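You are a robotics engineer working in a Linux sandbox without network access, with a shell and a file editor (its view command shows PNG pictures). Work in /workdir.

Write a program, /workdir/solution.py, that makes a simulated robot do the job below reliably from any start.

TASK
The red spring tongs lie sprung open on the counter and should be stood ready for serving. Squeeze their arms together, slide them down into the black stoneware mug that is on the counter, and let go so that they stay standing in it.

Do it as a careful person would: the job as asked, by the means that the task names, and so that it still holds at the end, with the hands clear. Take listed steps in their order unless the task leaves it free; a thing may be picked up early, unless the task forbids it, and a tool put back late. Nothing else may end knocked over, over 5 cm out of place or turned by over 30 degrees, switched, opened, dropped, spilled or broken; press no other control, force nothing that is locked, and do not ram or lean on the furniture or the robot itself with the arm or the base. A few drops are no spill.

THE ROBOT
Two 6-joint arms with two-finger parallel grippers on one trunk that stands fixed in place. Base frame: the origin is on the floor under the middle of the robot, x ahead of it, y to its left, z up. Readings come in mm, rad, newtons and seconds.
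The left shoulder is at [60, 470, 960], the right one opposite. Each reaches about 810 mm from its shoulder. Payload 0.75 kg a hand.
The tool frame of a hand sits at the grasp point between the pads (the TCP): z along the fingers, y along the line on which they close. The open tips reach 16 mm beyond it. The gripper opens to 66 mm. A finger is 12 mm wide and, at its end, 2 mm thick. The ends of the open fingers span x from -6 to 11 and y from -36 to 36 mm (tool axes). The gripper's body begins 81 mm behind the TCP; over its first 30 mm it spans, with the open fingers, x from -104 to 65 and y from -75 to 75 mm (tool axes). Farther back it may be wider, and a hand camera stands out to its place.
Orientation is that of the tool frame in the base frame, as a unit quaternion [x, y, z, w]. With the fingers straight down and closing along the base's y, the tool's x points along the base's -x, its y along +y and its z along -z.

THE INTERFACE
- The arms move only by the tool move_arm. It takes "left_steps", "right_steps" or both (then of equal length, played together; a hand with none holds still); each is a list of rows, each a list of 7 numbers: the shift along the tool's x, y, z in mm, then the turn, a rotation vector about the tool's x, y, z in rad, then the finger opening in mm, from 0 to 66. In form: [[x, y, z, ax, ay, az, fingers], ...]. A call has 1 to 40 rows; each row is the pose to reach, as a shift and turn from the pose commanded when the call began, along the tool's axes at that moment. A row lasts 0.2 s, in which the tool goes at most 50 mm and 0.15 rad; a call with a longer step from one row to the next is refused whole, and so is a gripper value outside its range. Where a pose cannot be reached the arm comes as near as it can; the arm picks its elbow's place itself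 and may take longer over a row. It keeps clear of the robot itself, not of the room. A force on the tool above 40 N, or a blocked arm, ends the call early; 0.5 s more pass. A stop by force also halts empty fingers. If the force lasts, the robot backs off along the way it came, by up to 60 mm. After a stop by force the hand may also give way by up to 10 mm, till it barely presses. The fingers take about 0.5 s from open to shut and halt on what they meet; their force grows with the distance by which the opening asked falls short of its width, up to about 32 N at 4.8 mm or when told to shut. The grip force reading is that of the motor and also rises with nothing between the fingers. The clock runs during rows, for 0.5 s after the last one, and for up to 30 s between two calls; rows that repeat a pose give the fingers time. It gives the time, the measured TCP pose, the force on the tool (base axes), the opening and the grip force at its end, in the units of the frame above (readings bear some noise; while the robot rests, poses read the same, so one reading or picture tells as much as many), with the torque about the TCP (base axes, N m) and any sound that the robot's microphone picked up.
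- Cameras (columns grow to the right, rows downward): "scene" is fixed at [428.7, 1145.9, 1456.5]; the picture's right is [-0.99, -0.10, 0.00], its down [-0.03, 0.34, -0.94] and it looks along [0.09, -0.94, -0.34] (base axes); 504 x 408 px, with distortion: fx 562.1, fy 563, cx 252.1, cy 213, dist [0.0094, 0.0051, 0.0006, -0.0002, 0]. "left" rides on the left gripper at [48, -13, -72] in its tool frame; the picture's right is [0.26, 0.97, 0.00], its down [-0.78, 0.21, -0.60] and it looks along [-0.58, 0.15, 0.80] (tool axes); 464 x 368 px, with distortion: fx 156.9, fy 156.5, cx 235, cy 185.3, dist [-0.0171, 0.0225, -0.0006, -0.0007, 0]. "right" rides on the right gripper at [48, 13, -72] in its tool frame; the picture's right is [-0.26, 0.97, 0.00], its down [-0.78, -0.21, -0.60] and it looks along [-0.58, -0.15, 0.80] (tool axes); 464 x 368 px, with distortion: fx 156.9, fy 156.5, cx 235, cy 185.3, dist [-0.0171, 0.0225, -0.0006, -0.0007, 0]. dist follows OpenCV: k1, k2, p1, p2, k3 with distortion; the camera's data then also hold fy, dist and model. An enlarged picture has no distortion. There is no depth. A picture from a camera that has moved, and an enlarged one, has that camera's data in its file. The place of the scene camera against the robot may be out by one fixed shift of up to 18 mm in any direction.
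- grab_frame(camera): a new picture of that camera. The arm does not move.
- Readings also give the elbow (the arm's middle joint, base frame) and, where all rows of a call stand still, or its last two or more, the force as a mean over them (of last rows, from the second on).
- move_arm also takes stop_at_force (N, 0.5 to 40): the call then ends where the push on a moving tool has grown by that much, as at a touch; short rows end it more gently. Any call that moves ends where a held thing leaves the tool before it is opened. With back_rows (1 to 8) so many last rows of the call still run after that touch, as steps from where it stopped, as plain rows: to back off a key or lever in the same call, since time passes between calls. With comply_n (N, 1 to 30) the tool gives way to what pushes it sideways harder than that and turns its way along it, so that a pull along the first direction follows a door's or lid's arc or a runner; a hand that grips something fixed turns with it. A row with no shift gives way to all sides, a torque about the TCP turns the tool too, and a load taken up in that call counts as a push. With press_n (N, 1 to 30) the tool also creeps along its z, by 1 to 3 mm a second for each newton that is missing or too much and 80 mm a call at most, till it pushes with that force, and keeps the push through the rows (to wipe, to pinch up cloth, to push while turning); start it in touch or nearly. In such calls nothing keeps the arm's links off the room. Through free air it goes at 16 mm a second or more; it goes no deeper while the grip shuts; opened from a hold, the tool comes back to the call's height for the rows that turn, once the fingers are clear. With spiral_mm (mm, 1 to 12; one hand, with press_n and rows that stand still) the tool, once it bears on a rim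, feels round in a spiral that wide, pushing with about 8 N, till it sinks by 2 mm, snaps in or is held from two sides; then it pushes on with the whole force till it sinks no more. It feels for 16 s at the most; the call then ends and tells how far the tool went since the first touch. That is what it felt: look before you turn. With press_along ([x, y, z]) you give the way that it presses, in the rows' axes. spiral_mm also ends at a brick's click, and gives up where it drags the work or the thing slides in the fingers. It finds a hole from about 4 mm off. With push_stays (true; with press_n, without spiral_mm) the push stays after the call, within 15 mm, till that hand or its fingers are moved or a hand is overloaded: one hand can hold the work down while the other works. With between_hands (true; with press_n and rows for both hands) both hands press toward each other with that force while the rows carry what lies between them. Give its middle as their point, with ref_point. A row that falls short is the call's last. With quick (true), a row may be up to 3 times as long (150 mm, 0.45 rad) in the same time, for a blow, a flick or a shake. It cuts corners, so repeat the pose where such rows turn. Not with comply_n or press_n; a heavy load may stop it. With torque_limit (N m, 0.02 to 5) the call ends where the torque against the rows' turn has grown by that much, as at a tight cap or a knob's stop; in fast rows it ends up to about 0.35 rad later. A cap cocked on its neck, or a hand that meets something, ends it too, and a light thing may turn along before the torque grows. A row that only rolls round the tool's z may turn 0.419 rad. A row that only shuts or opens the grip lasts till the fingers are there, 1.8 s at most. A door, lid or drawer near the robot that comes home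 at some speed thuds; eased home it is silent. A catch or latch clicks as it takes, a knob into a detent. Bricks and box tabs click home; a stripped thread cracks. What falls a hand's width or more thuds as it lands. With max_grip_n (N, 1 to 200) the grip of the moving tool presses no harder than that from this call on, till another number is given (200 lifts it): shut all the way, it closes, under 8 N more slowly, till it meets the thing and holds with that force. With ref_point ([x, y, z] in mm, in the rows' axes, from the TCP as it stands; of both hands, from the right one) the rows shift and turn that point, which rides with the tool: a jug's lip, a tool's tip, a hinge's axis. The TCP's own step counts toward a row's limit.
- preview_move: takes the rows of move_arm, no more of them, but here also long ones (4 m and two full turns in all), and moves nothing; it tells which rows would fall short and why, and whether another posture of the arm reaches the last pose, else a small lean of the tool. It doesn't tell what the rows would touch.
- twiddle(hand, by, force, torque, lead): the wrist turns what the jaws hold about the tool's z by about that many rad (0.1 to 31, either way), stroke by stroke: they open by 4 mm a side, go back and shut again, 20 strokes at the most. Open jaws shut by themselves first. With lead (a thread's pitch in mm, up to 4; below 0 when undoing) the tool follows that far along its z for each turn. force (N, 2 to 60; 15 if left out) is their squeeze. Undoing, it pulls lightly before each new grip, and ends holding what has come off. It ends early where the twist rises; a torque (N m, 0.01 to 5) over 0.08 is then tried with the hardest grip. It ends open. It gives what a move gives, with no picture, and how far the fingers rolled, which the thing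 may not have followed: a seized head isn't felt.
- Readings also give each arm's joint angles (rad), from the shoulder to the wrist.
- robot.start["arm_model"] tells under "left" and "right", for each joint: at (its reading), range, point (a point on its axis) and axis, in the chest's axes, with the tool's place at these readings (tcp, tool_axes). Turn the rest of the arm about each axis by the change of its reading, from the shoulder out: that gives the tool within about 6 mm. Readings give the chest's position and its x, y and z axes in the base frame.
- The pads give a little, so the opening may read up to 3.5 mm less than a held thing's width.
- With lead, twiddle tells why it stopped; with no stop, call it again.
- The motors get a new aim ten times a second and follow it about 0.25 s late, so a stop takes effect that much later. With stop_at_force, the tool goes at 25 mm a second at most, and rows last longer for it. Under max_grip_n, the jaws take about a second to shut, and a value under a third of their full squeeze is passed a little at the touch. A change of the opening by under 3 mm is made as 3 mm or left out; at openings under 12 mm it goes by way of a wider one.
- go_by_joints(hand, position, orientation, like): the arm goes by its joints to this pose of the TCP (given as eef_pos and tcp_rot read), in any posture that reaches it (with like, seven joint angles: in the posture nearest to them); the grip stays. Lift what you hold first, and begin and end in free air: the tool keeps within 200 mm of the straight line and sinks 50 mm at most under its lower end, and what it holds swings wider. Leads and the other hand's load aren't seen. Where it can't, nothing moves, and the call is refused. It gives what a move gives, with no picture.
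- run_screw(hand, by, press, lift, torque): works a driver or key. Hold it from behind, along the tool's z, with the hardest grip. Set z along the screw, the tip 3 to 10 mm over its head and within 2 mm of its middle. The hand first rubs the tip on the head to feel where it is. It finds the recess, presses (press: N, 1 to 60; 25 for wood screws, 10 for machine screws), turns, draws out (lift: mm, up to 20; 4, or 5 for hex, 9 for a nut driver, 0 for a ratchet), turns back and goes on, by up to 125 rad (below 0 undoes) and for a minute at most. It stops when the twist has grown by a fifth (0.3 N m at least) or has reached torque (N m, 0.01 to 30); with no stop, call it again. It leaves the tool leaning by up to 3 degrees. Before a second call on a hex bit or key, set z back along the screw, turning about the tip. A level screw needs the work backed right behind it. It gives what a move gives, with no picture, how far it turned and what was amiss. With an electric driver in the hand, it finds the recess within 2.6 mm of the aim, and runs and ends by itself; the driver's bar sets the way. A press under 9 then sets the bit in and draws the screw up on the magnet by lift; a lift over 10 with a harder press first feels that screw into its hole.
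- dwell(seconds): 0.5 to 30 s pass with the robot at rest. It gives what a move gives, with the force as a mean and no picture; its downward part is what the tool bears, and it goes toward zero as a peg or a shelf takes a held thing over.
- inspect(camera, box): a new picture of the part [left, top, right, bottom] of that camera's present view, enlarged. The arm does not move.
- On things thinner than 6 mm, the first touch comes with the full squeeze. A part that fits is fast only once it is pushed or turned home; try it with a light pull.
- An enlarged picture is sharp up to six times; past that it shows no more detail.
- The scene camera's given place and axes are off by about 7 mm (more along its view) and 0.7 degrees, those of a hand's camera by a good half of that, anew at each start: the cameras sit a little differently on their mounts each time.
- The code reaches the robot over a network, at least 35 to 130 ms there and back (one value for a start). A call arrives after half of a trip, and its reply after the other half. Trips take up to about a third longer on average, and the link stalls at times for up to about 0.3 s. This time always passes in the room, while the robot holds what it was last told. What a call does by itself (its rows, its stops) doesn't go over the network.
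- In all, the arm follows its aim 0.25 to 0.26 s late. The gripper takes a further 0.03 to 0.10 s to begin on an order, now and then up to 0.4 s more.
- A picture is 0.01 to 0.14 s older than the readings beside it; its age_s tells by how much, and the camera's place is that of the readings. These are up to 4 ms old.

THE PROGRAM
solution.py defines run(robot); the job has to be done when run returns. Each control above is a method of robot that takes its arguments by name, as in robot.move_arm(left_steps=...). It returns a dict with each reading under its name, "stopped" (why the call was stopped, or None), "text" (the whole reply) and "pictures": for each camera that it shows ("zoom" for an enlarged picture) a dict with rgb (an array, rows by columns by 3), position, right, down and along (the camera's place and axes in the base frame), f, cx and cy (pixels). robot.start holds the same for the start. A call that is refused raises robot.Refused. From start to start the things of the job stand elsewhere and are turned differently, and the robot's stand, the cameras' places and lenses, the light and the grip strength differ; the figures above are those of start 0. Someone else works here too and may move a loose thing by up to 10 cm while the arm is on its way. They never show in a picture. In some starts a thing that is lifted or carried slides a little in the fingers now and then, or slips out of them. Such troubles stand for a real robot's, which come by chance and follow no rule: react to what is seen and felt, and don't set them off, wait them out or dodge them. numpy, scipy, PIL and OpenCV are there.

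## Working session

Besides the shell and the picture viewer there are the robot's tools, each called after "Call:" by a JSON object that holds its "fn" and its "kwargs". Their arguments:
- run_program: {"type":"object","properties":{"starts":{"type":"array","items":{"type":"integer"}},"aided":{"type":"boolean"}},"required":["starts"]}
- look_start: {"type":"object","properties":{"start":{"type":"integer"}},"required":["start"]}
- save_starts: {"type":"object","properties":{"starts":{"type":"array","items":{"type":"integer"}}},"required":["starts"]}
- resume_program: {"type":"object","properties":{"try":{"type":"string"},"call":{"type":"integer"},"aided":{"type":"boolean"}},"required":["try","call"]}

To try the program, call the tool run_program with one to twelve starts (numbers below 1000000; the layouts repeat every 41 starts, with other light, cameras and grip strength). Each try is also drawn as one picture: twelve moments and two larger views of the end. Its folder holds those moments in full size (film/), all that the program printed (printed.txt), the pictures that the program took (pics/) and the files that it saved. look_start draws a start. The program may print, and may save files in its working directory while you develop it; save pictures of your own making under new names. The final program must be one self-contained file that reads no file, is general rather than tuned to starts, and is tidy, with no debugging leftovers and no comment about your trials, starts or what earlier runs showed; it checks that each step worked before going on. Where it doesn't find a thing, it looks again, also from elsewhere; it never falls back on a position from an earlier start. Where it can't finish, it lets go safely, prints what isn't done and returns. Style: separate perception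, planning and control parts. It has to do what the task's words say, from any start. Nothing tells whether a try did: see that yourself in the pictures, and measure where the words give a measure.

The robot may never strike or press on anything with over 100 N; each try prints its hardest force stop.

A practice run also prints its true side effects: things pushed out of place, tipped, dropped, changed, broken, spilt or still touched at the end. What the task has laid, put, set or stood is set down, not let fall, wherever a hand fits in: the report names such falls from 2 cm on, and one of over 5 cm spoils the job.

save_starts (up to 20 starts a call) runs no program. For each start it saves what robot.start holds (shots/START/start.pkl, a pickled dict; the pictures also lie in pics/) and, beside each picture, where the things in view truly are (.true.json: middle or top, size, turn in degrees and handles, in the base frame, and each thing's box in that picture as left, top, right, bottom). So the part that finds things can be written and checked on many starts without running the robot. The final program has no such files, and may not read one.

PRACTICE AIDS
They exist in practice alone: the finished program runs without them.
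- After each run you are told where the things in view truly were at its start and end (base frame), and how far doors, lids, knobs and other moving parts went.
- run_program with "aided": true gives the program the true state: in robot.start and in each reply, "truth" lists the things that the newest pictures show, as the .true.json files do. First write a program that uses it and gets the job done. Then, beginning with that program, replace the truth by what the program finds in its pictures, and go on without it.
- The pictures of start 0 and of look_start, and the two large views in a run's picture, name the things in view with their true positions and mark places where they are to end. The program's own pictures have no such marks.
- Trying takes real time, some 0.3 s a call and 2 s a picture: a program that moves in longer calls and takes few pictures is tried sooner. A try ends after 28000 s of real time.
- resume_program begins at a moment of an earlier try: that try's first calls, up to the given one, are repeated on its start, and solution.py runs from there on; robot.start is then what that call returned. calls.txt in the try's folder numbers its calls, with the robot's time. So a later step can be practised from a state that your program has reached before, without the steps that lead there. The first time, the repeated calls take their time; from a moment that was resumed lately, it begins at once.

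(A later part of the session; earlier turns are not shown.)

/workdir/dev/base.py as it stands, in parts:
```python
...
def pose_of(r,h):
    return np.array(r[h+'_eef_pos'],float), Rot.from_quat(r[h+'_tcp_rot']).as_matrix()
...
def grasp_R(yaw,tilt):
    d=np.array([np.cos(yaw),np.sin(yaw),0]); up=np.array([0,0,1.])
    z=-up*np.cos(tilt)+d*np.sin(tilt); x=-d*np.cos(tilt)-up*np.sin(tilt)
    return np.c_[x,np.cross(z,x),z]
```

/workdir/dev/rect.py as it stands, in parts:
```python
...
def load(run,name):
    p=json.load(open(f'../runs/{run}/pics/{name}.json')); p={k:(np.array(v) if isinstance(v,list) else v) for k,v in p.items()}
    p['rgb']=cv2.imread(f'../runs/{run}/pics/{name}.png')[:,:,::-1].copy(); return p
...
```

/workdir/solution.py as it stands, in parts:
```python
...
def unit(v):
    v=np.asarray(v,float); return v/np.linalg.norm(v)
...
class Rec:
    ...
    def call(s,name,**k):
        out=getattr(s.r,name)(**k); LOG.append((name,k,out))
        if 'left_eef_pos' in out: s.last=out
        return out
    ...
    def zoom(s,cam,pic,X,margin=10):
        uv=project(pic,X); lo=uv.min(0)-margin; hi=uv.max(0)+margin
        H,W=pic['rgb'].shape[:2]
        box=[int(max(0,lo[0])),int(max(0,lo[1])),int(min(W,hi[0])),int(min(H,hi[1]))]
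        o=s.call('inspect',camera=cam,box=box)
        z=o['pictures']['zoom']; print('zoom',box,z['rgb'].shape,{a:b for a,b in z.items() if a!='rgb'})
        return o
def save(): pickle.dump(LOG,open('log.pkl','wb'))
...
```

View /workdir/m.png

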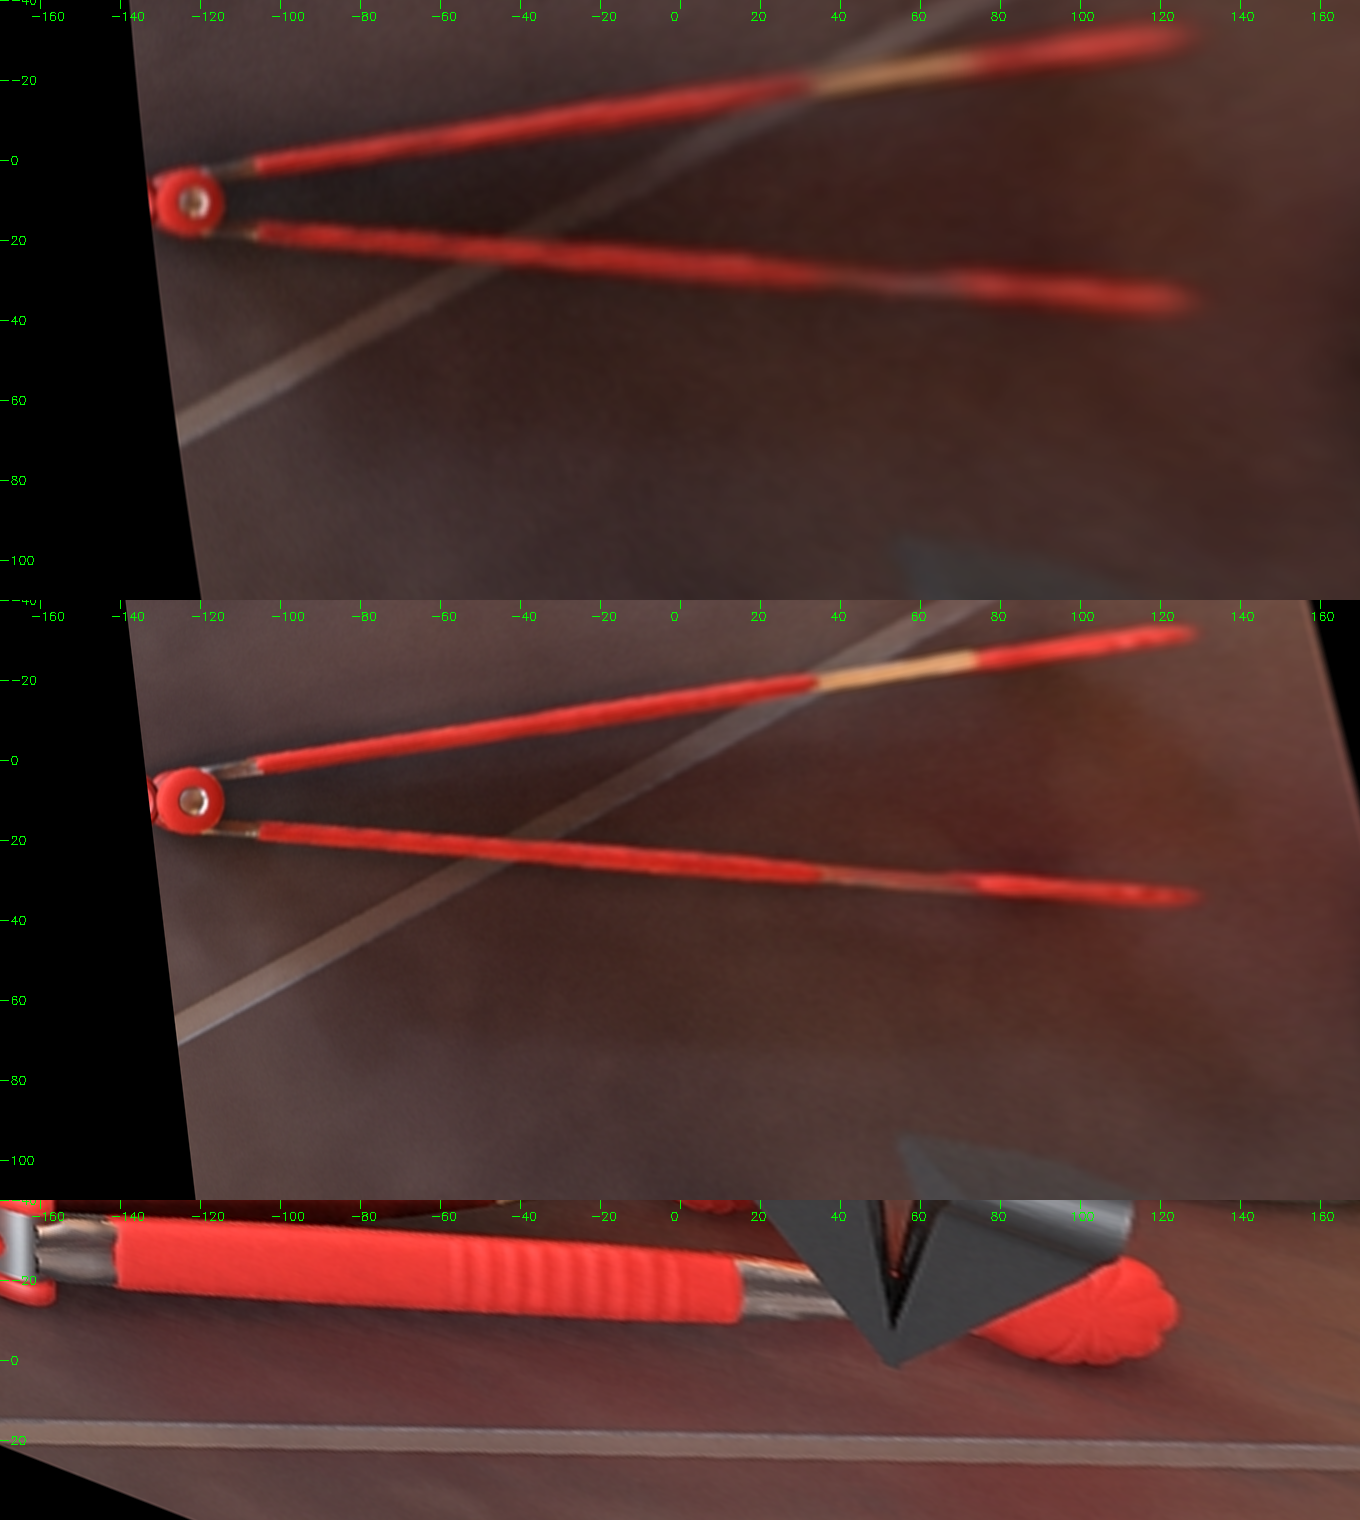

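```bash
cd /workdir/dev; cat > kin.py <<'E'
def Rz(a): c,s=math.cos(a),math.sin(a); return np.array([[c,-s,0],[s,c,0],[0,0,1.]])
def Ry(a): c,s=math.cos(a),math.sin(a); return np.array([[c,0,s],[0,1.,0],[-s,0,c]])
def Rx(a): c,s=math.cos(a),math.sin(a); return np.array([[1.,0,0],[0,c,-s],[0,s,c]])
def wrap(a): return (a+math.pi)%(2*math.pi)-math.pi
class Kin:
    def __init__(s,start,h):
        m=start['arm_model'][h]; P=np.array(m['point']); chest=np.array(start['chest position'])
        s.S=P[1]+chest; s.l1=np.linalg.norm(P[3]-P[1]); s.l2=np.linalg.norm(P[5]-P[3]); s.l3=np.linalg.norm(np.array(m['tcp'])-P[5])
        sg=m['axis'][0][2]; s.sign=np.array([sg,1,1,sg,1,sg]); s.idx=[0,1,3,4,5,6]
        az=sg*m['at'][0]; u=P[3]-P[1]
        s.off=math.atan2(u[0]*math.cos(az)+u[1]*math.sin(az),u[2])-m['at'][1]
        s.lim=np.array(m['range'])[s.idx]
    def q(s,angles): return np.array(angles)[s.idx]*s.sign
    def angles(s,q): a=np.zeros(7); a[s.idx]=q*s.sign; return a
    def fk(s,q):
        A=Rz(q[0]); E=s.S+s.l1*(A@Ry(q[1]+s.off))[:,2]; F=A@Ry(q[1]+q[2]); W=E+s.l2*F[:,2]
        R=F@Rz(q[3])@Ry(q[4])@Rz(q[5]); return W+s.l3*R[:,2],R
    def ik(s,p,R):
        w=p-s.l3*R[:,2]-s.S; r=math.hypot(w[0],w[1]); D=math.hypot(r,w[2])
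        c=(D*D-s.l1**2-s.l2**2)/(2*s.l1*s.l2)
        if abs(c)>1: return [],D
        b=math.acos(c); a=math.atan2(r,w[2])-math.atan2(s.l2*math.sin(b),s.l1+s.l2*c)
        q0=math.atan2(w[1],w[0]); M=(Rz(q0)@Ry(a+b)).T@R
        q4=math.acos(max(-1,min(1,M[2,2]))); q3=math.atan2(M[1,2],M[0,2]); q5=math.atan2(M[2,1],-M[2,0])
        h=[q0,a-s.off,b+s.off]
        return [np.array(h+[q3,q4,q5]),np.array(h+[wrap(q3+math.pi),-q4,wrap(q5+math.pi)])],D
    def margin(s,q): return min((q-s.lim[:,0]).min(),(s.lim[:,1]-q).min())
E
cat base.py kin.py > lib.py; cat > reach.py <<'E'
from lib import *
import json
for i in range(31):
    s=pickle.load(open(f'../shots/{i}/start.pkl','rb'))
    T={}
    for c in ['scene','left','right']:
        for t in json.load(open(f'../shots/{i}/pics/000_{c}.true.json'))['things']: T[t['name']]=t
    K={h:Kin(s,h) for h in ['left','right']}
    if i<3:
        for h in K:
            p,R=K[h].fk(K[h].q(s[h+'_joint angles'])); p0,R0=pose_of(s,h); print(p-p0,Rot.from_matrix(R@R0.T).magnitude(),K[h].l1,K[h].l2,K[h].l3,K[h].off)
    if 'fat mug' in T: m=np.array(T['fat mug']['top'])
    else:
        y=np.radians(T['stoneware mug']['yaw']); m=np.array(T['stoneware mug']['centre'])-17*np.array([np.cos(y),np.sin(y),0]); m[2]=924
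    t=T['tongs']; yaw=np.radians(t['yaw']-5); d=np.array([np.cos(yaw),np.sin(yaw),0]); g=np.array(t['handles'][0])+d*20+[0,0,7]
    out=[]
    for h,k in K.items():
        gt=[];it=[]
        for tilt in range(-30,31,5):
            R=grasp_R(yaw,np.radians(tilt)); D=max(k.ik(g,R)[1],k.ik(g-R[:,2]*60,R)[1])
            if D<597: gt.append(tilt)
            ok=False
            for az in range(-180,180,10):
                R=Rz(np.radians(az))@Ry(np.radians(90+tilt))@Rz(np.pi)
                a,D=k.ik(m+[0,0,145+110],R); b,D2=k.ik(m+[0,0,145],R)
                if max(D,D2)<597 and any(k.margin(x)>0.1 and k.margin(y)>0.1 and np.abs(x-y).max()<0.8 for x,y in zip(a,b)): ok=True
            if ok: it.append(tilt)
        f=lambda l:(l[0],l[-1]) if l else None
        out.append((h,f(gt),f(it),f([x for x in gt if x in it])))
    print(i,np.round(g[:2]),t['yaw'],np.round(m[:2]),out,[ (n,T[n]['centre'][:2]) for n in T if n in('utensil crock','tent card','coffee drawer')])
E
python3 reach.py
```

```text
[ 0.01827381 -0.11860454  0.37179841] 0.0003231920682775083 305.86294316245636 300.03508128217277 199.7329467063459 0.1959179421187075
[0.06243325 0.25067165 0.07215563] 0.001731018675308014 305.90934931773495 299.9970999859832 199.710840967635 0.19605609296575488
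0 [581. 199.] -63.0 [ 729. -130.] [('left', (15, 30), None, None), ('right', None, (-30, -10), None)] []
[-0.27762842  0.31792641  0.46314036] 0.002261137715585053 305.87732835239683 300.0069332532167 199.81146113273883 0.1959677439495085
[-0.09200304 -0.37783316 -0.33293762] 0.0014859108756011502 305.86706262688693 299.9424778186644 199.70553322329354 0.19604973737484127
1 [513. 268.] -54.0 [410.   0.] [('left', (-10, 30), (-30, 30), (-10, 30)), ('right', None, (-30, 30), None)] []
[-0.26045635  0.04305797  0.32627117] 0.0021080893183017266 305.8618969404329 300.02021598552324 199.71642396157606 0.19575780242186636
[-0.21410334  0.05759978 -0.00393656] 0.002770057470230908 305.8358219698929 300.04729627177113 199.72375922758914 0.19593410886857643
2 [608. 292.] -123.0 [547. -75.] [('left', (-30, -20), (-30, 0), (-30, -20)), ('right', None, (-30, 30), None)] []
3 [499. -86.] 16.0 [ 495. -266.] [('left', None, None, None), ('right', (10, 30), (-30, 30), (10, 30))] [('coffee drawer', [536.0, 553.0])]
4 [589. 274.] -26.0 [508.   5.] [('left', (5, 30), (-30, 30), (5, 30)), ('right', None, (-30, 30), None)] []
5 [547. 140.] 27.0 [ 636. -109.] [('left', (20, 30), None, None), ('right', None, (-30, 25), None)] []
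6 [526. 287.] -84.0 [518. -65.] [('left', (-25, 30), (-30, 20), (-25, 20)), ('right', None, (-30, 30), None)] []
7 [485. 193.] 177.0 [ 504. -153.] [('left', (-30, 5), (-15, -15), (-15, -15)), ('right', None, (-30, 30), None)] []
8 [372. 105.] 82.0 [ 574. -216.] [('left', (-30, 25), None, None), ('right', (25, 30), (-30, 30), (25, 30))] []
9 [ 462. -100.] 92.0 [ 547. -255.] [('left', None, None, None), ('right', (5, 30), (-30, 30), (5, 30))] [('coffee drawer', [536.0, 553.0])]
10 [586. 183.] 150.0 [ 623. -121.] [('left', (-30, -15), None, None), ('right', None, (-30, 30), None)] []
11 [589. 204.] -163.0 [ 533. -188.] [('left', (-30, -15), None, None), ('right', None, (-30, 30), None)] [('coffee drawer', [536.0, 602.0])]
12 [653. 192.] -29.0 [ 705. -159.] [('left', (25, 30), None, None), ('right', None, (-30, 15), None)] []
13 [448.  78.] 40.0 [ 422. -140.] [('left', (10, 30), (-30, 15), (10, 15)), ('right', None, (-30, 30), None)] []
14 [483. 280.] 28.0 [ 470. -121.] [('left', (-25, 30), (-30, 15), (-25, 15)), ('right', None, (-30, 30), None)] []
15 [478. 104.] -120.0 [ 598. -184.] [('left', (25, 30), None, None), ('right', None, (-30, 30), None)] [('coffee drawer', [536.0, 503.0])]
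16 [592. 227.] -103.0 [ 499. -176.] [('left', None, None, None), ('right', None, (-30, 30), None)] [('coffee drawer', [536.0, 602.0])]
17 [574. 269.] 110.0 [570. -42.] [('left', (-30, -5), (-30, 15), (-30, -5)), ('right', None, (-30, 30), None)] []
18 [431. 111.] 71.0 [ 536. -192.] [('left', (-30, 15), None, None), ('right', None, (-30, 30), None)] [('tent card', [654.0, 215.0])]
19 [402. 278.] 63.0 [543. -61.] [('left', (-30, 30), (-30, 15), (-30, 15)), ('right', None, (-30, 30), None)] []
20 [502. 157.] -172.0 [ 486. -129.] [('left', (-30, 0), (-30, -5), (-30, -5)), ('right', None, (-30, 30), None)] []
21 [509. 168.] 152.0 [472. -96.] [('left', (-30, 0), (-30, 20), (-30, 0)), ('right', None, (-30, 30), None)] []
22 [594. 166.] 9.0 [551. -55.] [('left', (20, 30), (-30, 15), None), ('right', None, (-30, 30), None)] []
23 [507. 105.] 180.0 [ 505. -151.] [('left', (-30, -10), (-20, -15), (-20, -15)), ('right', None, (-30, 30), None)] [('coffee drawer', [536.0, 602.0])]
24 [454. 202.] 46.0 [ 458. -159.] [('left', (-30, 30), (-30, -5), (-30, -5)), ('right', None, (-30, 30), None)] [('tent card', [701.0, 315.0])]
25 [464.  79.] -173.0 [ 514. -192.] [('left', (-30, -10), None, None), ('right', None, (-30, 30), None)] []
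26 [586. 247.] -123.0 [525. -32.] [('left', (-30, -25), (-30, 25), (-30, -25)), ('right', None, (-30, 30), None)] [('coffee drawer', [536.0, 702.0])]
27 [499. 275.] -64.0 [477.  20.] [('left', (-20, 30), (-30, 30), (-20, 30)), ('right', None, (-30, 30), None)] [('tent card', [714.0, 265.0])]
28 [418. 218.] 40.0 [449.  22.] [('left', (-30, 30), (-30, 30), (-30, 30)), ('right', None, (-30, 30), None)] [('tent card', [738.0, 315.0])]
29 [447. 209.] -8.0 [613. -26.] [('left', (-20, 30), (-30, -5), (-20, -5)), ('right', None, (-30, 15), None)] []
30 [464. 169.] -40.0 [ 574. -102.] [('left', (-5, 30), None, None), ('right', None, (-30, 30), None)] []
```

```bash
cd /workdir/dev; cat > e2.py <<'E'
def run(robot):
    r=Rec(robot); D=[]
    try:
        rng=np.random.default_rng(1)
        for h,y in (('left',400),('right',-400)):
            k=Kin(robot.start,h)
            p=np.array([450,y,1130.]); R=grasp_R(0,0.3)
            o=r.call('go_by_joints',hand=h,position=p.tolist(),orientation=Rot.from_matrix(R).as_quat().tolist())
            print(o['text'])
            qc=k.ik(p,R)[0][0]; q0=qc.copy()
            D.append((h,qc,o))
            for i in range(40):
                sc=[0.15,0.15,0.03,0.03,0.01][i%5]
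                qn=(q0 if sc>0.1 else qc)+rng.uniform(-1,1,6)*sc*np.array([1,1,1,2,2,2])
                if i==20: q0=np.array([q0[0],0.55,0.7,0.6,0.8,2.3]); qn=q0.copy()
                if k.fk(qn)[0][2]<1030: continue
                pc,Rc=k.fk(qc); rows=[]; n=max(3,int(np.abs(qn-qc).max()/0.05))
                n=min(n,38)
                for j in range(1,n+1):
                    pj,Rj=k.fk(qc+(qn-qc)*j/n); rows.append([*map(float,Rc.T@(pj-pc)),*map(float,Rot.from_matrix(Rc.T@Rj).as_rotvec()),66])
                rows+=[rows[-1]]*2
                o=r.call('move_arm',**{h+'_steps':rows})
                print(h,np.round((qn-qc)*1000),np.round((k.q(o[h+'_joint angles'])-qn)*1000),o[h+'_force'],o['stopped'])
                qc=qn; D.append((h,qc,o))
    finally: save(); pickle.dump(D,open('d.pkl','wb'))
E
cat lib.py e2.py > ../solution.py
```

```text
(no output)
```

Call:
{"fn": "run_program", "kwargs": {"starts": [4,10]}}

```text
start 4: the program ran to its end; ended at 160 s after 82 calls; force stops 0; side effects: none; picture: runs/006_start4/film.png
truly, at the start (base frame, mm): tongs middle [607.0, 283.0, 935.0], turned -26.0 degrees; fat mug top [508.0, 5.0, 924.0], turned -98.0 degrees; stoneware mug middle [506.0, -12.0, 966.0], turned -98.0 degrees
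truly, at the end (base frame, mm): tongs middle [607.0, 283.0, 935.0], turned -26.0 degrees; fat mug top [508.0, 5.0, 924.0], turned -98.0 degrees; turner middle [808.0, 79.0, 1098.0], turned 169.0 degrees; whisk middle [869.0, 121.0, 1079.0], turned 180.0 degrees; wooden spoon middle [855.0, 31.0, 1102.0], turned 180.0 degrees; whisk middle [899.0, 76.0, 1080.0], turned -178.0 degrees; stoneware mug middle [506.0, -12.0, 966.0], turned -98.0 degrees; tent card middle [842.0, 365.0, 968.0], turned -118.0 degrees; utensil crock middle [855.0, 80.0, 1028.0], turned 180.0 degrees; tip jar middle [932.0, 385.0, 990.0], turned 180.0 degrees; woven trivet middle [850.0, 80.0, 924.0], turned 180.0 degrees
truly, parts that move: coffee drawer slides from 0 (shut) to 420 (open) mm: 0 at the start, 0 to 0 on the way, 0 at the end; left front burner knob turns from 0 (shut) to 240 (open) degrees: 0 at the start, 0 to 0 on the way, 0 at the end; left back burner knob turns from 0 (shut) to 240 (open) degrees: 0 at the start, 0 to 0 on the way, 0 at the end; right back burner knob turns from 0 (shut) to 240 (open) degrees: 0 at the start, 0 to 0 on the way, 0 at the end; pan drawer slides from 0 (shut) to 420 (open) mm: 0 at the start, 0 to 0 on the way, 0 at the end
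8.  10.] [ 0. 30. -2. -2.  0. -4.] [15.0, 6.3, 7.6] None
right [-26. -27. -17. -43.  58. -60.] [ 2. 27. 16.  4. -5.  3.] [2.0, 0.8, -6.8] None
right [ -3.  -9.   3. -18. -17. -17.] [-1. 26. 13.  8.  1. -1.] [4.8, 3.0, -1.2] None
right [-187.   86.   11.  135. -120.  225.] [ 1. 12. -0. -1.  7. -4.] [-5.5, -0.2, 0.5] None
right [ 142. -135.    0.  338.  -63. -119.] [  1.  29.   5. -10.   9.   2.] [6.6, 1.8, 0.7] None
right [-18. -15.  -0.   3.  -3.   5.] [ 1. 27.  7. -2.  6. -8.] [11.2, 2.6, 6.2] None
right [-17.  17. -13.  50.   2. -24.] [ 4.  8. 19. -4.  0.  4.] [-5.5, 0.0, -5.5] None
right [ -7.  -0.  -2.   5.  -0. -19.] [ 5. 10. 11. -7.  3. 10.] [-10.4, -0.8, -10.3] None
right [ -32.  712. -802.  406. -478. 2055.] [ 2.  9. 16. -1.  5. -3.] [-27.8, -5.5, -12.8] None
right [-102.  -17.  -18.   79.  -71.  105.] [ -1.  27.  23.   2.   6. -10.] [-9.3, -0.8, -8.1] None
right [-18.  -9.   3.  -9. -45.  56.] [ 2. 35. 14.  1. -2. -5.] [20.7, 0.4, 7.5] None
right [11. 20. -9. 53. 37. 58.] [ -3.  15.  24.   6. -12. -20.] [11.3, 0.5, 5.1] None
right [ -6.  -0.  -2.   5. -10. -16.] [ 4. 16. 21.  1. -1.  0.] [-14.7, -0.2, -7.5] None
right [ 107.   49.   -8.  164.   33. -323.] [-1.  1. 19. -7. -6.  2.] [-18.1, -2.8, -6.8] None
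right [ 101.  -52.  -33. -421.  325.  397.] [-3. 39. 19.  3. -5. -6.] [-5.0, -1.3, -9.5] None
right [  9. -13.  13. -34. -21.   5.] [-5. 52. -6. -2. 14. -2.] [-4.8, -1.4, -9.0] None
right [ -6.  -9.  28. -40.  14. -55.] [-1. 41.  6.  7. -5. -5.] [28.5, 9.6, 12.4] None
right [ -8.  -6.  10.   9.  15. -18.] [-0. 36. 19.  3. -9. -6.] [23.9, 8.2, 8.5] None
right [ -34.   20.   -8.  318. -390. -201.] [ 4. 16. 16. -4.  1.  1.] [-1.9, -0.4, 0.3] None
right [-126.  -15.   35. -330.  -19.  -56.] [ 4. 29.  7. -1. -1.  5.] [0.9, 1.0, -2.2] None
right [ -2.  18.   9.   7.  44. -36.] [ 1. 11.  9.  6. -7. -8.] [-4.7, -0.1, -1.0] None
right [-24.  -6. -22.   7.   9. -44.] [ 1. 17. 13. -1.  4.  1.] [-6.8, -0.9, -2.8] None
right [  4.   1.  -2.  17.  14. -11.] [-1. 18.  3. -4. 11.  5.] [-24.5, -1.0, -13.9] None
right [ -7. 144. -98. 329. -46.  56.] [ 1.  7. 10. -7.  5.  1.] [-31.0, -1.0, -12.1] None
right [ 116.    3.  -47. -357.  245.   20.] [ -3.   8.  23.   3. -12.  -5.] [8.4, 1.0, 5.3] None
right [-13.  28. -14.  26.  56.  32.] [  1.   1.  29.   1. -12. -17.] [-13.6, -2.0, -4.1] None
right [ 13.  13.  18. -27.  15.  36.] [ -2.   0.  19.   5.  -8. -10.] [6.4, 1.2, 6.7] None
right [  8.   8.   8. -16.  -5.  -2.] [-3.  1. 18.  4. -5. -8.] [-1.2, -1.4, 4.8] None

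start 10: the program ran to its end; ended at 162 s after 82 calls; force stops 0; side effects: wine glass was pushed out of place; picture: runs/006_start10/film.png
truly, at the start (base frame, mm): tongs middle [567.0, 176.0, 935.0], turned 150.0 degrees; stoneware mug middle [622.0, -104.0, 966.0], turned 93.0 degrees
truly, at the end (base frame, mm): tongs middle [567.0, 176.0, 935.0], turned 150.0 degrees; wine glass middle [812.0, 386.0, 1374.0], turned 148.0 degrees; stoneware mug middle [622.0, -104.0, 966.0], turned 93.0 degrees; wooden spoon middle [855.0, -69.0, 1102.0], turned 180.0 degrees; wine glass middle [780.0, 496.0, 1373.0], turned 160.0 degrees; turner middle [808.0, -21.0, 1098.0], turned 169.0 degrees; utensil crock middle [855.0, -20.0, 1028.0], turned 180.0 degrees; whisk middle [899.0, -24.0, 1080.0], turned -178.0 degrees; woven trivet middle [850.0, -20.0, 924.0], turned 180.0 degrees; whisk middle [869.0, 21.0, 1079.0], turned 180.0 degrees; wine glass middle [772.0, 600.0, 1373.0], turned 180.0 degrees; tent card middle [785.0, 335.0, 968.0], turned -118.0 degrees; wine glass middle [870.0, 600.0, 1373.0], turned 180.0 degrees; tip jar middle [875.0, 355.0, 990.0], turned 180.0 degrees; pod coffee brewer plug middle [1011.0, 430.0, 1070.0], turned -90.0 degrees
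truly, parts that move: pod drawer slides from 0 (shut) to 85 (open) mm: 0 at the start, 0 to 0 on the way, 0 at the end; coffee drawer slides from 0 (shut) to 420 (open) mm: 0 at the start, 0 to 0 on the way, 0 at the end; left front burner knob turns from 0 (shut) to 240 (open) degrees: 0 at the start, 0 to 0 on the way, 0 at the end
  7. -15.  -6.  54.  18.  10.] [-1. 34.  3. -4. -7. -2.] [13.4, 3.6, 2.8] None
right [-26. -27. -17. -43.  58. -60.] [ 1. 34. 10.  7. -5.  3.] [2.1, 2.2, -7.1] None
right [ -3.  -9.   3. -18. -17. -17.] [ 4. 34.  6.  4.  9.  1.] [6.7, 3.7, -1.3] None
right [-187.   86.   11.  135. -120.  225.] [ 3.  2.  4.  2.  4. -6.] [-2.1, 0.7, 2.7] None
right [ 142. -135.    0.  338.  -63. -119.] [-1. 29.  5. -3.  7. -0.] [10.4, 2.1, 2.9] None
right [-18. -15.  -0.   3.  -3.   5.] [ 1. 30.  6.  1.  6. -5.] [11.6, 2.6, 5.6] None
right [-17.  17. -13.  50.   2. -24.] [ 5. 14.  8. -7.  5.  6.] [-8.2, 0.0, -8.9] None
right [ -7.  -0.  -2.   5.  -0. -19.] [ 3. 14.  9.  1.  5. -1.] [-6.3, -0.4, -5.6] None
right [ -32.  712. -802.  406. -478. 2056.] [ 5.  0. 26. -3. -1. -5.] [-25.2, -5.3, -10.2] None
right [-102.  -17.  -18.   79.  -71.  105.] [ 4. 20. 21. -5.  6. -5.] [-12.2, -1.6, -8.9] None
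right [-18.  -9.   3.  -9. -45.  56.] [ 3. 29.  5. -3. 12. -2.] [1.4, 0.2, -0.2] None
right [11. 20. -9. 53. 37. 58.] [-1.  9. 10. -8. -5. -6.] [-5.7, -1.2, -0.9] None
right [ -6.  -0.  -2.   5. -10. -16.] [ 2. 14. -4. -8. 13.  3.] [-15.1, -1.0, -3.9] None
right [ 107.   49.   -8.  164.   33. -323.] [ -2.   7.  10. -14.   1.  14.] [-28.6, -4.5, -11.1] None
right [ 101.  -52.  -33. -421.  325.  397.] [-2. 48. 14.  3. -3. -4.] [-2.1, -1.3, -8.9] None
right [  9. -13.  13. -34. -21.   5.] [-2. 47.  4.  0.  7. -2.] [31.8, 8.8, 14.2] None
right [ -6.  -9.  28. -40.  14. -55.] [ 4. 47.  8.  2. -3.  2.] [32.3, 10.3, 12.8] None
right [ -8.  -6.  10.   9.  15. -18.] [ 3. 52. -1. -4. -0.  4.] [17.4, 6.8, 3.2] None
right [ -34.   20.   -8.  318. -390. -201.] [ 2. 30.  2. -2. 13. -1.] [-3.2, -1.5, -3.7] None
right [-126.  -15.   35. -330.  -19.  -56.] [ 4. 45.  2. -2.  8.  8.] [16.9, 2.0, 3.9] None
right [ -2.  18.   9.   7.  44. -36.] [ 3. 27.  5. -4. -1.  6.] [-2.3, -0.2, -4.4] None
right [-24.  -6. -22.   7.   9. -44.] [ 1. 33. 22. 10. -3. -6.] [-8.6, 0.4, -10.2] None
right [  4.   1.  -2.  17.  14. -11.] [-2. 32. 12. -5. -2.  5.] [-12.9, -0.5, -11.4] None
right [ -7. 144. -98. 329. -46.  56.] [ 2. -1. 19. -7.  1. -2.] [-14.4, -1.6, -0.7] None
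right [ 116.    3.  -47. -357.  245.   20.] [ -4.  10.  25.  10. -14.  -8.] [13.8, 2.7, 7.2] None
right [-13.  28. -14.  26.  56.  32.] [ 4.  6. 14. -6.  2.  1.] [-19.6, -3.5, -6.6] None
right [ 13.  13.  18. -27.  15.  36.] [-2. 14.  5.  2. -1. -6.] [12.2, 1.7, 8.5] None
right [  8.   8.   8. -16.  -5.  -2.] [-3.  8.  4.  0. -0.  3.] [7.9, 0.5, 7.2] None
```

```bash
cd /workdir/dev; head -60 ../runs/006_start4/printed.txt; cat > an2.py <<'E'
from lib import *
for run in ['006_start4','006_start10']:
    D=pickle.load(open(f'../runs/{run}/d.pkl','rb')); L=pickle.load(open(f'../runs/{run}/log.pkl','rb'))
    for h in ['left','right']:
        k=Kin(L[0][2],h); d=[x for x in D if x[0]==h]
        qc=np.array([x[1] for x in d]); q=np.array([k.q(x[2][h+'_joint angles']) for x in d]); e=(q-qc)[1:]*1000; dq=np.diff(qc,axis=0)*1000
        print(run,h)
        for j in range(6):
            a=dq[:,j]>35; b=dq[:,j]<-35
            print(j,'+',np.round(e[a,j].mean(),1),np.round(e[a,j].std(),1),'-',np.round(e[b,j].mean(),1),np.round(e[b,j].std(),1),'all',np.round(e[:,j].mean(),1),np.round(e[:,j].std(),1))
        pe=np.array([pose_of(x[2],h)[0]-k.fk(x[1])[0] for x in d]); print(pe.mean(0),pe.std(0))
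        fe=np.array([pose_of(x[2],h)[0]-k.fk(k.q(x[2][h+'_joint angles']))[0] for x in d]); print(fe.mean(0),fe.std(0))
E
python3 an2.py
```

```text
clock: 1.2
left_eef_pos: [446.6, 398.7, 1124.1]
left_tcp_rot: [-0.001, 0.991, -0.001, 0.137]
left_force: [-11.6, 2.6, -7.7]
left_moment: [0.0, 0.35, 0.02]
left_finger_gap: 65.9
left_gripper_force: 0.1
left_joint angles: [0.211, -0.049, 0.0, 1.44, -0.056, 1.482, 0.209]
left_elbow: [104.0, 461.0, 1263.0]
right_eef_pos: [288.8, -35.4, 1110.3]
right_tcp_rot: [-0.001, 1.0, -0.002, -0.001]
right_force: [4.4, 10.9, 7.5]
right_moment: [-0.32, 0.16, 0.0]
right_finger_gap: 65.9
right_gripper_force: 0.1
right_joint angles: [1.086, 0.677, 0.0, 0.356, 0.002, 2.112, 1.084]
right_elbow: [169.0, -263.0, 1156.1]
chest position: [-0.1, -0.1, 959.9]
chest axes: [[1.0, 0.0, 0.0], [0.0, 1.0, 0.0], [0.0, 0.0, 1.0]]
left [   4.  135. -107.  269. -113.  -46.] [ 4.  3. 22. -6. -2.  1.] [-14.3, 2.6, -7.3] None
left [  95. -162.  122. -553.  265.   69.] [-3. 30.  1.  4.  0. -3.] [15.1, -3.3, 7.2] None
left [-10.  17. -12.  -6. -44. -12.] [-2. 10. 12.  6.  6. -1.] [-4.3, 0.2, -2.8] None
left [-18. -14.  15. -26.  -2.  58.] [ 5. 25. -3.  1.  4.  0.] [9.6, -0.9, 4.9] None
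left [  9.   4.   1.  -9. -14.  19.] [-0. 20. -1.  3.  1.  2.] [10.4, -2.5, 7.5] None
left [-75. -96.  18. 490. -25. 163.] [ 1. 27.  4. -0.  4. -3.] [13.1, -3.1, 9.3] None
left [-143.  124.  -49. -429.   17.  -39.] [ 0. -1. 12.  4.  6. -5.] [-11.4, 5.0, -8.2] None
left [  6. -14.  20.   1.   1.  30.] [-3. 13.  0.  3.  3. -6.] [6.4, -2.9, 7.2] None
left [-21.  19.  11.  34. -37.  36.] [ 2. -4.  6. -2. -2. -0.] [1.4, 0.0, 5.9] None
left [-6. -8.  7. 14. 15. -1.] [  3.   5.   8.  -4. -10.   3.] [4.0, -1.0, 5.0] None
left [  92. -153.   17.  344.  137. -408.] [-0. 26.  5. -1. -0.  8.] [7.8, -3.3, 1.1] None
left [ -18.  190.   48.  146. -411.  120.] [ 4.  5. -5. -8. 15.  5.] [-1.8, 0.5, 2.9] None
left [ 24.  -5.   5. -57.  21.  50.] [-2.  9.  5.  1. -5. -6.] [1.4, -1.0, 2.2] None
left [ 20.  23.  10. -31.  32. -35.] [-1.  3.  1.  1. -2.  3.] [1.3, 0.1, 4.2] None
left [  7.  -9.   7. -13.  -5.  -7.] [-2. 12.  1.  0.  3.  5.] [6.8, -1.8, 5.5] None
left [  93. -148. -144. -474.   19.  -45.] [-10.  26.  16.  10.  -0.  -1.] [1.4, -1.3, -6.6] None
left [-176.  136.   -5.  432.  235.    6.] [ 5. -2. 12. -5. -6.  2.] [-5.1, 1.2, -2.7] None
left [ 22.   8.  19. -19.   5. -36.] [-3.  1.  5.  4. -1. -0.] [0.1, -1.5, 3.8] None
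left [ 30. -15. -15. -51. -29.  32.] [-3. 16. 10. -0.  9.  0.] [-6.8, 0.6, -7.3] None
left [ 4. -7. -2. -3.  7. -2.] [-5. 23.  9.  3.  2. -2.] [-1.5, -0.8, -5.7] None
left [  62.  576. -692.  477. -748. 2553.] [-3.  5. 19. -3.  1. -3.] [-23.5, 4.3, -9.4] None
left [-117.  -89.  -65. -112. -112.   46.] [  2.  54. -10.  -5.  21.   5.] [5.1, -2.1, -3.6] None
left [28. 16. 17. 31. 12. 50.] [-0. 36.  8. -2. -1. -3.] [21.6, -9.0, 11.9] None
left [ 11.   0. -25.  -1. -34. -44.] [-1. 36. 22. -7.  3.  4.] [-2.3, -0.4, -6.1] None
left [  0.   6.  -4.  11.   1. -14.] [-1. 28. 19.  2. -1.  2.] [-6.5, 1.6, -9.3] None
left [217.  37.  15. 279. -91. 102.] [-4.  7. 12. -2.  3. -7.] [-12.4, 1.3, -3.5] None
left [-233.   -3.  -19.   -3.  159.  145.] [  4.  20. -13.  -6.   6.   5.] [-6.1, 2.2, -0.8] None
left [  8.  12.   1. -23. -13.  53.] [ -4.   9.   2.   3.   4. -11.] [2.8, -2.3, 6.3] None
left [-18.  29.  15. -17.  17. -14.] [  0.  -2.  29.  19.  -7. -22.] [3.7, -0.6, 7.2] None
left [ -2.   0. -10.  -0.  19.  -9.] [  1.   3.  33.   8. -15. -11.] [-7.5, 2.1, -2.4] None
left [ 181.  -26.  -14.   78. -247. -433.] [ -2.  27.  31.   9.   3. -14.] [-3.4, 0.6, -4.4] None
left [  75.  -54.  192. -180.  474.  196.] [-1. 41. 12.  2. -7. -4.] [21.9, -1.3, 4.5] None
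left [ -8.  16. -28.  -6. -15.  -3.] [ 2. 26. 16.  3. -3. -5.] [7.3, -1.1, 2.1] None
left [-22. -17.   4. -13.  35.  13.] [ 3. 42. 14. -2. -6. -2.] [19.0, -0.9, 3.4] None
left [  7.   5.   2.  -8.  11. -10.] [-0. 36. 14.  2. -1.  3.] [-4.2, 0.6, -8.7] None
left [-254.  207.  -70.  129. -197.  -11.] [  4.  16.  -5. -14.   9.  12.] [-24.7, 8.9, -6.3] None
left [ -12. -233.   40. -122. -222.  204.] [  1.  40.  14.  16.  -0. -18.] [25.4, -11.0, 10.5] None
left [-21.   1. -21.  26. -27. -44.] [  4.  39.   2. -10.  10.  12.] [-4.4, 3.2, -7.4] None
left [-27. -20. -18.   4.  -6.  55.] [  7.  53. -13. -24.  12.  20.] [-1.4, 0.6, -9.1] None
left [  9.   6.   3.  14.  18. -19.] [  1.  44.   5. -10.  -1.   8.] [-1.9, 0.0, -7.1] None
clock: 84.1
006_start4 left
0 + -3.4 3.1 - 2.7 1.7 all -0.0 3.3
1 + 4.6 5.6 - 34.9 9.8 all 20.2 16.0
2 + 5.5 7.8 - 9.0 12.2 all 8.3 10.7
3 + -3.3 5.9 - 3.9 6.1 all -0.2 7.5
4 + -1.3 4.6 - 5.5 7.2 all 1.4 6.7
5 + -1.6 8.2 - 0.6 7.4 all -0.7 7.8
[  4.70093404  -1.09781579 -14.74372375] [ 5.42988373  1.82274461 11.19087415]
[0.032226   0.01418893 0.13826354] [0.21391904 0.33345963 0.45303448]
006_start4 right
0 + -2.7 2.3 - 1.1 1.9 all -0.2 2.6
1 + 5.3 4.5 - 34.1 4.2 all 19.4 13.5
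2 + -6.6 8.3 - 15.8 4.4 all 10.9 9.7
3 + -2.4 4.0 - 3.8 2.3 all 0.2 4.3
4 + -7.6 4.2 - 5.5 3.4 all 1.1 6.9
5 + -7.1 5.5 - 0.1 3.9 all -3.0 6.0
[  3.74141341   0.75376463 -14.73829362] [3.28998229 1.51518637 7.6734994 ]
[ 0.1091241   0.05103349 -0.00349004] [0.17965503 0.27071197 0.41054735]
006_start10 left
0 + -3.6 4.2 - 0.7 2.6 all -0.8 3.5
1 + 3.5 6.6 - 36.5 7.5 all 19.9 15.9
2 + 2.3 5.2 - 16.1 15.9 all 7.1 12.2
3 + -5.3 3.5 - 4.1 5.5 all -0.8 6.1
4 + -0.1 7.5 - 8.8 6.9 all 2.8 7.0
5 + -2.0 8.2 - 6.7 8.8 all 0.5 7.8
[  4.6530388   -1.65468506 -14.31658836] [ 5.24862075  2.09605434 12.10542073]
[ 0.17284586 -0.07641757  0.01551619] [0.23032101 0.33395863 0.38645127]
006_start10 right
0 + -2.3 2.0 - 3.9 1.1 all 1.0 2.8
1 + 2.4 2.7 - 35.8 6.6 all 22.3 15.4
2 + -1.7 3.5 - 17.1 7.1 all 8.7 7.3
3 + -4.5 3.7 - 4.9 4.1 all -1.0 5.2
4 + -3.0 5.6 - 5.7 4.2 all 2.7 5.6
5 + -4.0 2.2 - 2.6 4.8 all -0.2 4.6
[  4.08621038   1.21077126 -15.88352104] [3.59759671 1.62676695 9.04523292]
[ 0.21173849 -0.1619355   0.00163156] [0.2245174  0.33356004 0.41523556]
```

```bash
cd /workdir/dev; cat > ctl.py <<'E'
PLAY=np.array([3,15,7,3.5,4.5,3])*1e-3
SAG=np.array([0,20,9,0,1,0])*1e-3
class Arm:
    def __init__(s,r,h):
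        s.r=r; s.h=h; s.k=Kin(r.last,h) if 'arm_model' in r.last else Kin(r.r.start,h); s.lag=np.zeros(6); s.gap=66
    @property
    def q(s): return s.k.q(s.r.last[s.h+'_joint angles'])
    @property
    def pose(s): return pose_of(s.r.last,s.h)
    def ik(s,p,R):
        a,D=s.k.ik(p,R); assert a,('unreachable',D); return a[0]
    def follow(s,path,mm=25,rad=0.07,hold=2,**kw):
        q=s.q; path=np.vstack([q,path]); dense=[q]
        for a,b in zip(path[:-1],path[1:]):
            n=int(np.abs(b-a).max()/0.01)+1
            dense+= [a+(b-a)*i/n for i in range(1,n+1)]
        dense=np.array(dense); cmd=[]; lag=s.lag.copy(); c0=q+lag-SAG
        for a,b in zip(dense[:-1],dense[1:]):
            lag=np.clip(lag+(b-a)*3,-PLAY,PLAY); cmd.append(b+lag-SAG)
        s.lag=lag
        poses=[s.k.fk(c) for c in [c0]+cmd]
        cost=np.cumsum([0]+[max(np.linalg.norm(b[0]-a[0])/mm,Rot.from_matrix(a[1].T@b[1]).magnitude()/rad,1e-6) for a,b in zip(poses[:-1],poses[1:])])
        n=max(1,int(np.ceil(cost[-1]))); C=np.array([c0]+cmd)
        rows=[s.k.fk(np.array([np.interp(cost[-1]*i/n,cost,C[:,j]) for j in range(6)])) for i in range(1,n+1)]
        rows+=[rows[-1]]*hold; base=poses[0]
        for i in range(0,len(rows),40):
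            part=rows[i:i+40]
            steps=[[*map(float,base[1].T@(p-base[0])),*map(float,Rot.from_matrix(base[1].T@R).as_rotvec()),float(s.gap)] for p,R in part]
            o=s.r.call('move_arm',**{s.h+'_steps':steps},**kw); base=part[-1]
            if o['stopped']: break
        p,R=s.k.fk(path[-1]); p1,R1=s.pose
        print('move',s.h,np.round(p,1),'err',np.round(p1-p,1),np.round(np.degrees(Rot.from_matrix(R1@R.T).as_rotvec()),1),'dq',np.round((s.q-path[-1])*1000),'F',o[s.h+'_force'],'gap',o[s.h+'_finger_gap'],o[s.h+'_gripper_force'],o['stopped'],o['clock'])
        return o
    def line(s,p,R,**kw):
        p0,R0=s.k.fk(s.q); w=Rot.from_matrix(R0.T@R).as_rotvec(); n=int(max(np.linalg.norm(p-p0)/10,np.linalg.norm(w)/0.05))+1
        return s.follow([s.ik(p0+(p-p0)*i/n,R0@Rot.from_rotvec(w*i/n).as_matrix()) for i in range(1,n+1)],**kw)
    def joint(s,p,R,**kw): return s.follow([s.ik(p,R)],**kw)
    def grip(s,gap,**kw):
        s.gap=gap; o=s.r.call('move_arm',**{s.h+'_steps':[[0,0,0,0,0,0,gap]]*4},**kw)
        print('grip',o[s.h+'_finger_gap'],o[s.h+'_gripper_force'],o['stopped']); return o
def truth(o): return {t['name']:t for t in o.get('truth',[])}
def look_at(cam,target,tilt_up=0.0):
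    a=unit(target-cam); y=unit(np.cross([0,0,1.],a)); x=np.cross(y,a); R=np.c_[x,y,a]
    R=R@Rz(np.pi) if R[2,0]>0 else R
    R=R@Ry(tilt_up)
    return cam-R@np.array([48,0,-72.]),R
E
cat > e3.py <<'E'
def run(robot):
    r=Rec(robot)
    try:
        A={h:Arm(r,h) for h in ('left','right')}; a=A['left']; b=A['right']
        T=truth(robot.start); m=np.array(T['fat mug']['top']); sc=robot.start['pictures']['scene']
        def shot(c): return r.call('grab_frame',camera=c)
        b.joint(np.array([300,-400,1150.]),grasp_R(0.3,0.2))
        tilt=np.radians(20); t=T['tongs']
        for hgt in (150,70,30,0,0):
            yaw=np.radians(t['yaw']); d=np.array([np.cos(yaw),np.sin(yaw),0]); g=np.array(t['handles'][0])+d*25+[0,0,7]
            R=grasp_R(yaw,tilt)
            a.line(g-R[:,2]*hgt,R); t=truth(shot('left')).get('tongs',t)
        a.grip(0); print(truth(shot('left')).get('tongs'))
        p,R=a.pose
        a.line(p+[-30,0,120],R); print(truth(shot('left')).get('tongs'))
        r.zoom('scene',sc,[a.pose[0]+d*160,a.pose[0]-d*160])
        best=None
        for az in range(-180,180,5):
            R=Rz(np.radians(az))@Ry(np.pi/2+tilt)@Rz(np.pi)
            qs,D=a.k.ik(m+[0,0,270],R); q2,_=a.k.ik(m+[0,0,140],R)
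            if qs and q2 and D<590 and min(a.k.margin(qs[0]),a.k.margin(q2[0]))>0.25 and min(qs[0][4],q2[0][4])>0.4:
                c=np.abs(qs[0]-a.q).sum()
                if best is None or c<best[0]: best=c,R,az,qs[0]
        print(best); R=best[1]
        b.joint(*look_at(m+unit(b.k.S*[1,1,0]-m*[1,1,0])*300+[0,0,260],m+[0,0,110],0.3))
        a.joint(m+[0,0,290],R)
        for hgt in (255,200,150,140):
            a.line(m+[0,0,hgt],R)
            o=shot('left'); print(truth(o).get('tongs'))
            r.zoom('left',o['pictures']['left'],[m+[60,60,90],m+[-60,-60,90],m+[60,-60,90],m+[-60,60,90]])
            shot('right')
            r.zoom('scene',sc,[m+[0,0,hgt+130],m+[70,70,0],m-[70,70,0]])
        a.grip(66); r.zoom('scene',sc,[m+[0,0,hgt+130],m+[70,70,0],m-[70,70,0]]); shot('left')
        p,R=a.pose
        a.line(p-R[:,2]*100,R); shot('left'); o=shot('right'); print(truth(o).get('tongs'))
        r.zoom('scene',sc,[m+[0,0,hgt+130],m+[70,70,0],m-[70,70,0]])
    finally: save()
E
cat lib.py ctl.py e3.py > ../solution.py
```

```text
(no output)
```

Call:
{"fn": "run_program", "kwargs": {"starts": [4], "aided": true}}

```text
start 4: the program ran to its end; ended at 41 s after 46 calls; force stops 0; side effects: none; picture: runs/007_start4/film.png
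truly, at the start (base frame, mm): tongs middle [607.0, 283.0, 935.0], turned -26.0 degrees; fat mug top [508.0, 5.0, 924.0], turned -98.0 degrees; stoneware mug middle [506.0, -12.0, 966.0], turned -98.0 degrees
truly, at the end (base frame, mm): tongs middle [491.0, -42.0, 1062.0], turned 88.0 degrees; fat mug top [508.0, 5.0, 924.0], turned -98.0 degrees; stoneware mug middle [506.0, -12.0, 966.0], turned -98.0 degrees; turner middle [808.0, 79.0, 1098.0], turned 169.0 degrees; wooden spoon middle [855.0, 31.0, 1102.0], turned 180.0 degrees; utensil crock middle [855.0, 80.0, 1028.0], turned 180.0 degrees; whisk middle [869.0, 121.0, 1079.0], turned 180.0 degrees; top cutlery drawer middle [536.0, 60.0, 718.0], slid to 0.0 (shut 0.0, open 420.0); woven trivet middle [850.0, 80.0, 924.0], turned 180.0 degrees; whisk middle [899.0, 76.0, 1080.0], turned -178.0 degrees
truly, parts that move: left front burner knob turns from 0 (shut) to 240 (open) degrees: 0 at the start, 0 to 0 on the way, 0 at the end; left back burner knob turns from 0 (shut) to 240 (open) degrees: 0 at the start, 0 to 0 on the way, 0 at the end; top cutlery drawer slides from 0 (shut) to 420 (open) mm: 0 at the start, 0 to 0 on the way, 0 at the end; coffee drawer slides from 0 (shut) to 420 (open) mm: 0 at the start, 0 to 0 on the way, 0 at the end
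1.0, -0.8, 3.7] gap 11.2 19.9 None 35.3
{'name': 'tongs', 'centre': [522.0, 1.0, 1084.0], 'size': [269.0, 45.0, 30.0], 'yaw': -15.0, 'tilt': 97, 'foot_top_z': [946.0, 1221.0], 'handles': [[529.0, 8.0, 1117.0]]}
zoom [98, 141, 301, 344] (374, 464, 3) {'position': array([ 502. ,   61. , 1151.9]), 'right': array([-0.8783, -0.4183,  0.2315]), 'down': array([-0.4744,  0.7027, -0.5302]), 'along': array([ 0.0592, -0.5754, -0.8157]), 'f': 289.2, 'cx': 296.6, 'cy': 82.1, 'age_s': 0.119}
zoom [243, 108, 380, 297] (408, 504, 3) {'position': array([ -16.1,  699.1, 1246.7]), 'right': array([-0.7224, -0.6915,  0.    ]), 'down': array([-0.152 ,  0.1588, -0.9755]), 'along': array([ 0.6746, -0.7047, -0.2199]), 'f': 1171.6, 'cx': 123.3, 'cy': 226.7, 'age_s': 0.094}
move left [ 508.    5. 1064.] err [-2.3 -2.8  2.9] [-0.3 -0.1 -0.2] dq [-7. -0. -3. -4. -1.  2.] F [2.0, 0.2, 5.0] gap 11.2 19.7 None 36.6
{'name': 'tongs', 'centre': [519.0, -4.0, 1069.0], 'size': [269.0, 45.0, 30.0], 'yaw': -10.0, 'tilt': 95, 'foot_top_z': [932.0, 1206.0], 'handles': [[527.0, 2.0, 1103.0]]}
zoom [74, 133, 303, 357] (374, 464, 3) {'position': array([ 499.6,   56.3, 1137.7]), 'right': array([-0.8801, -0.4086,  0.2419]), 'down': array([-0.4726,  0.7041, -0.53  ]), 'along': array([ 0.0463, -0.5808, -0.8128]), 'f': 263.4, 'cx': 308.1, 'cy': 88.2, 'age_s': 0.124}
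zoom [243, 115, 380, 297] (408, 504, 3) {'position': array([ -16.1,  699.1, 1246.7]), 'right': array([-0.7224, -0.6915,  0.    ]), 'down': array([-0.152 ,  0.1588, -0.9755]), 'along': array([ 0.6746, -0.7047, -0.2199]), 'f': 1216.7, 'cx': 118.5, 'cy': 219.8, 'age_s': 0.109}
grip 65.9 0.0 None
zoom [243, 115, 380, 297] (408, 504, 3) {'position': array([ -16.1,  699.1, 1246.7]), 'right': array([-0.7224, -0.6915,  0.    ]), 'down': array([-0.152 ,  0.1588, -0.9755]), 'along': array([ 0.6746, -0.7047, -0.2199]), 'f': 1216.7, 'cx': 118.5, 'cy': 219.8, 'age_s': 0.101}
move left [ 474.    91.  1100.3] err [2.7 3.  0.7] [-0.1  0.4  0.1] dq [ 9.  3. -7.  5. 10. -9.] F [14.5, -8.6, -0.4] gap 65.9 0.0 None 41.2
{'name': 'tongs', 'centre': [491.0, -42.0, 1062.0], 'size': [269.0, 45.0, 30.0], 'yaw': 88.0, 'tilt': 67, 'foot_top_z': [932.0, 1192.0], 'handles': [[505.0, -55.0, 1091.0]]}
zoom [243, 115, 380, 297] (408, 504, 3) {'position': array([ -16.1,  699.1, 1246.7]), 'right': array([-0.7224, -0.6915,  0.    ]), 'down': array([-0.152 ,  0.1588, -0.9755]), 'along': array([ 0.6746, -0.7047, -0.2199]), 'f': 1216.7, 'cx': 118.5, 'cy': 219.8, 'age_s': 0.114}
```

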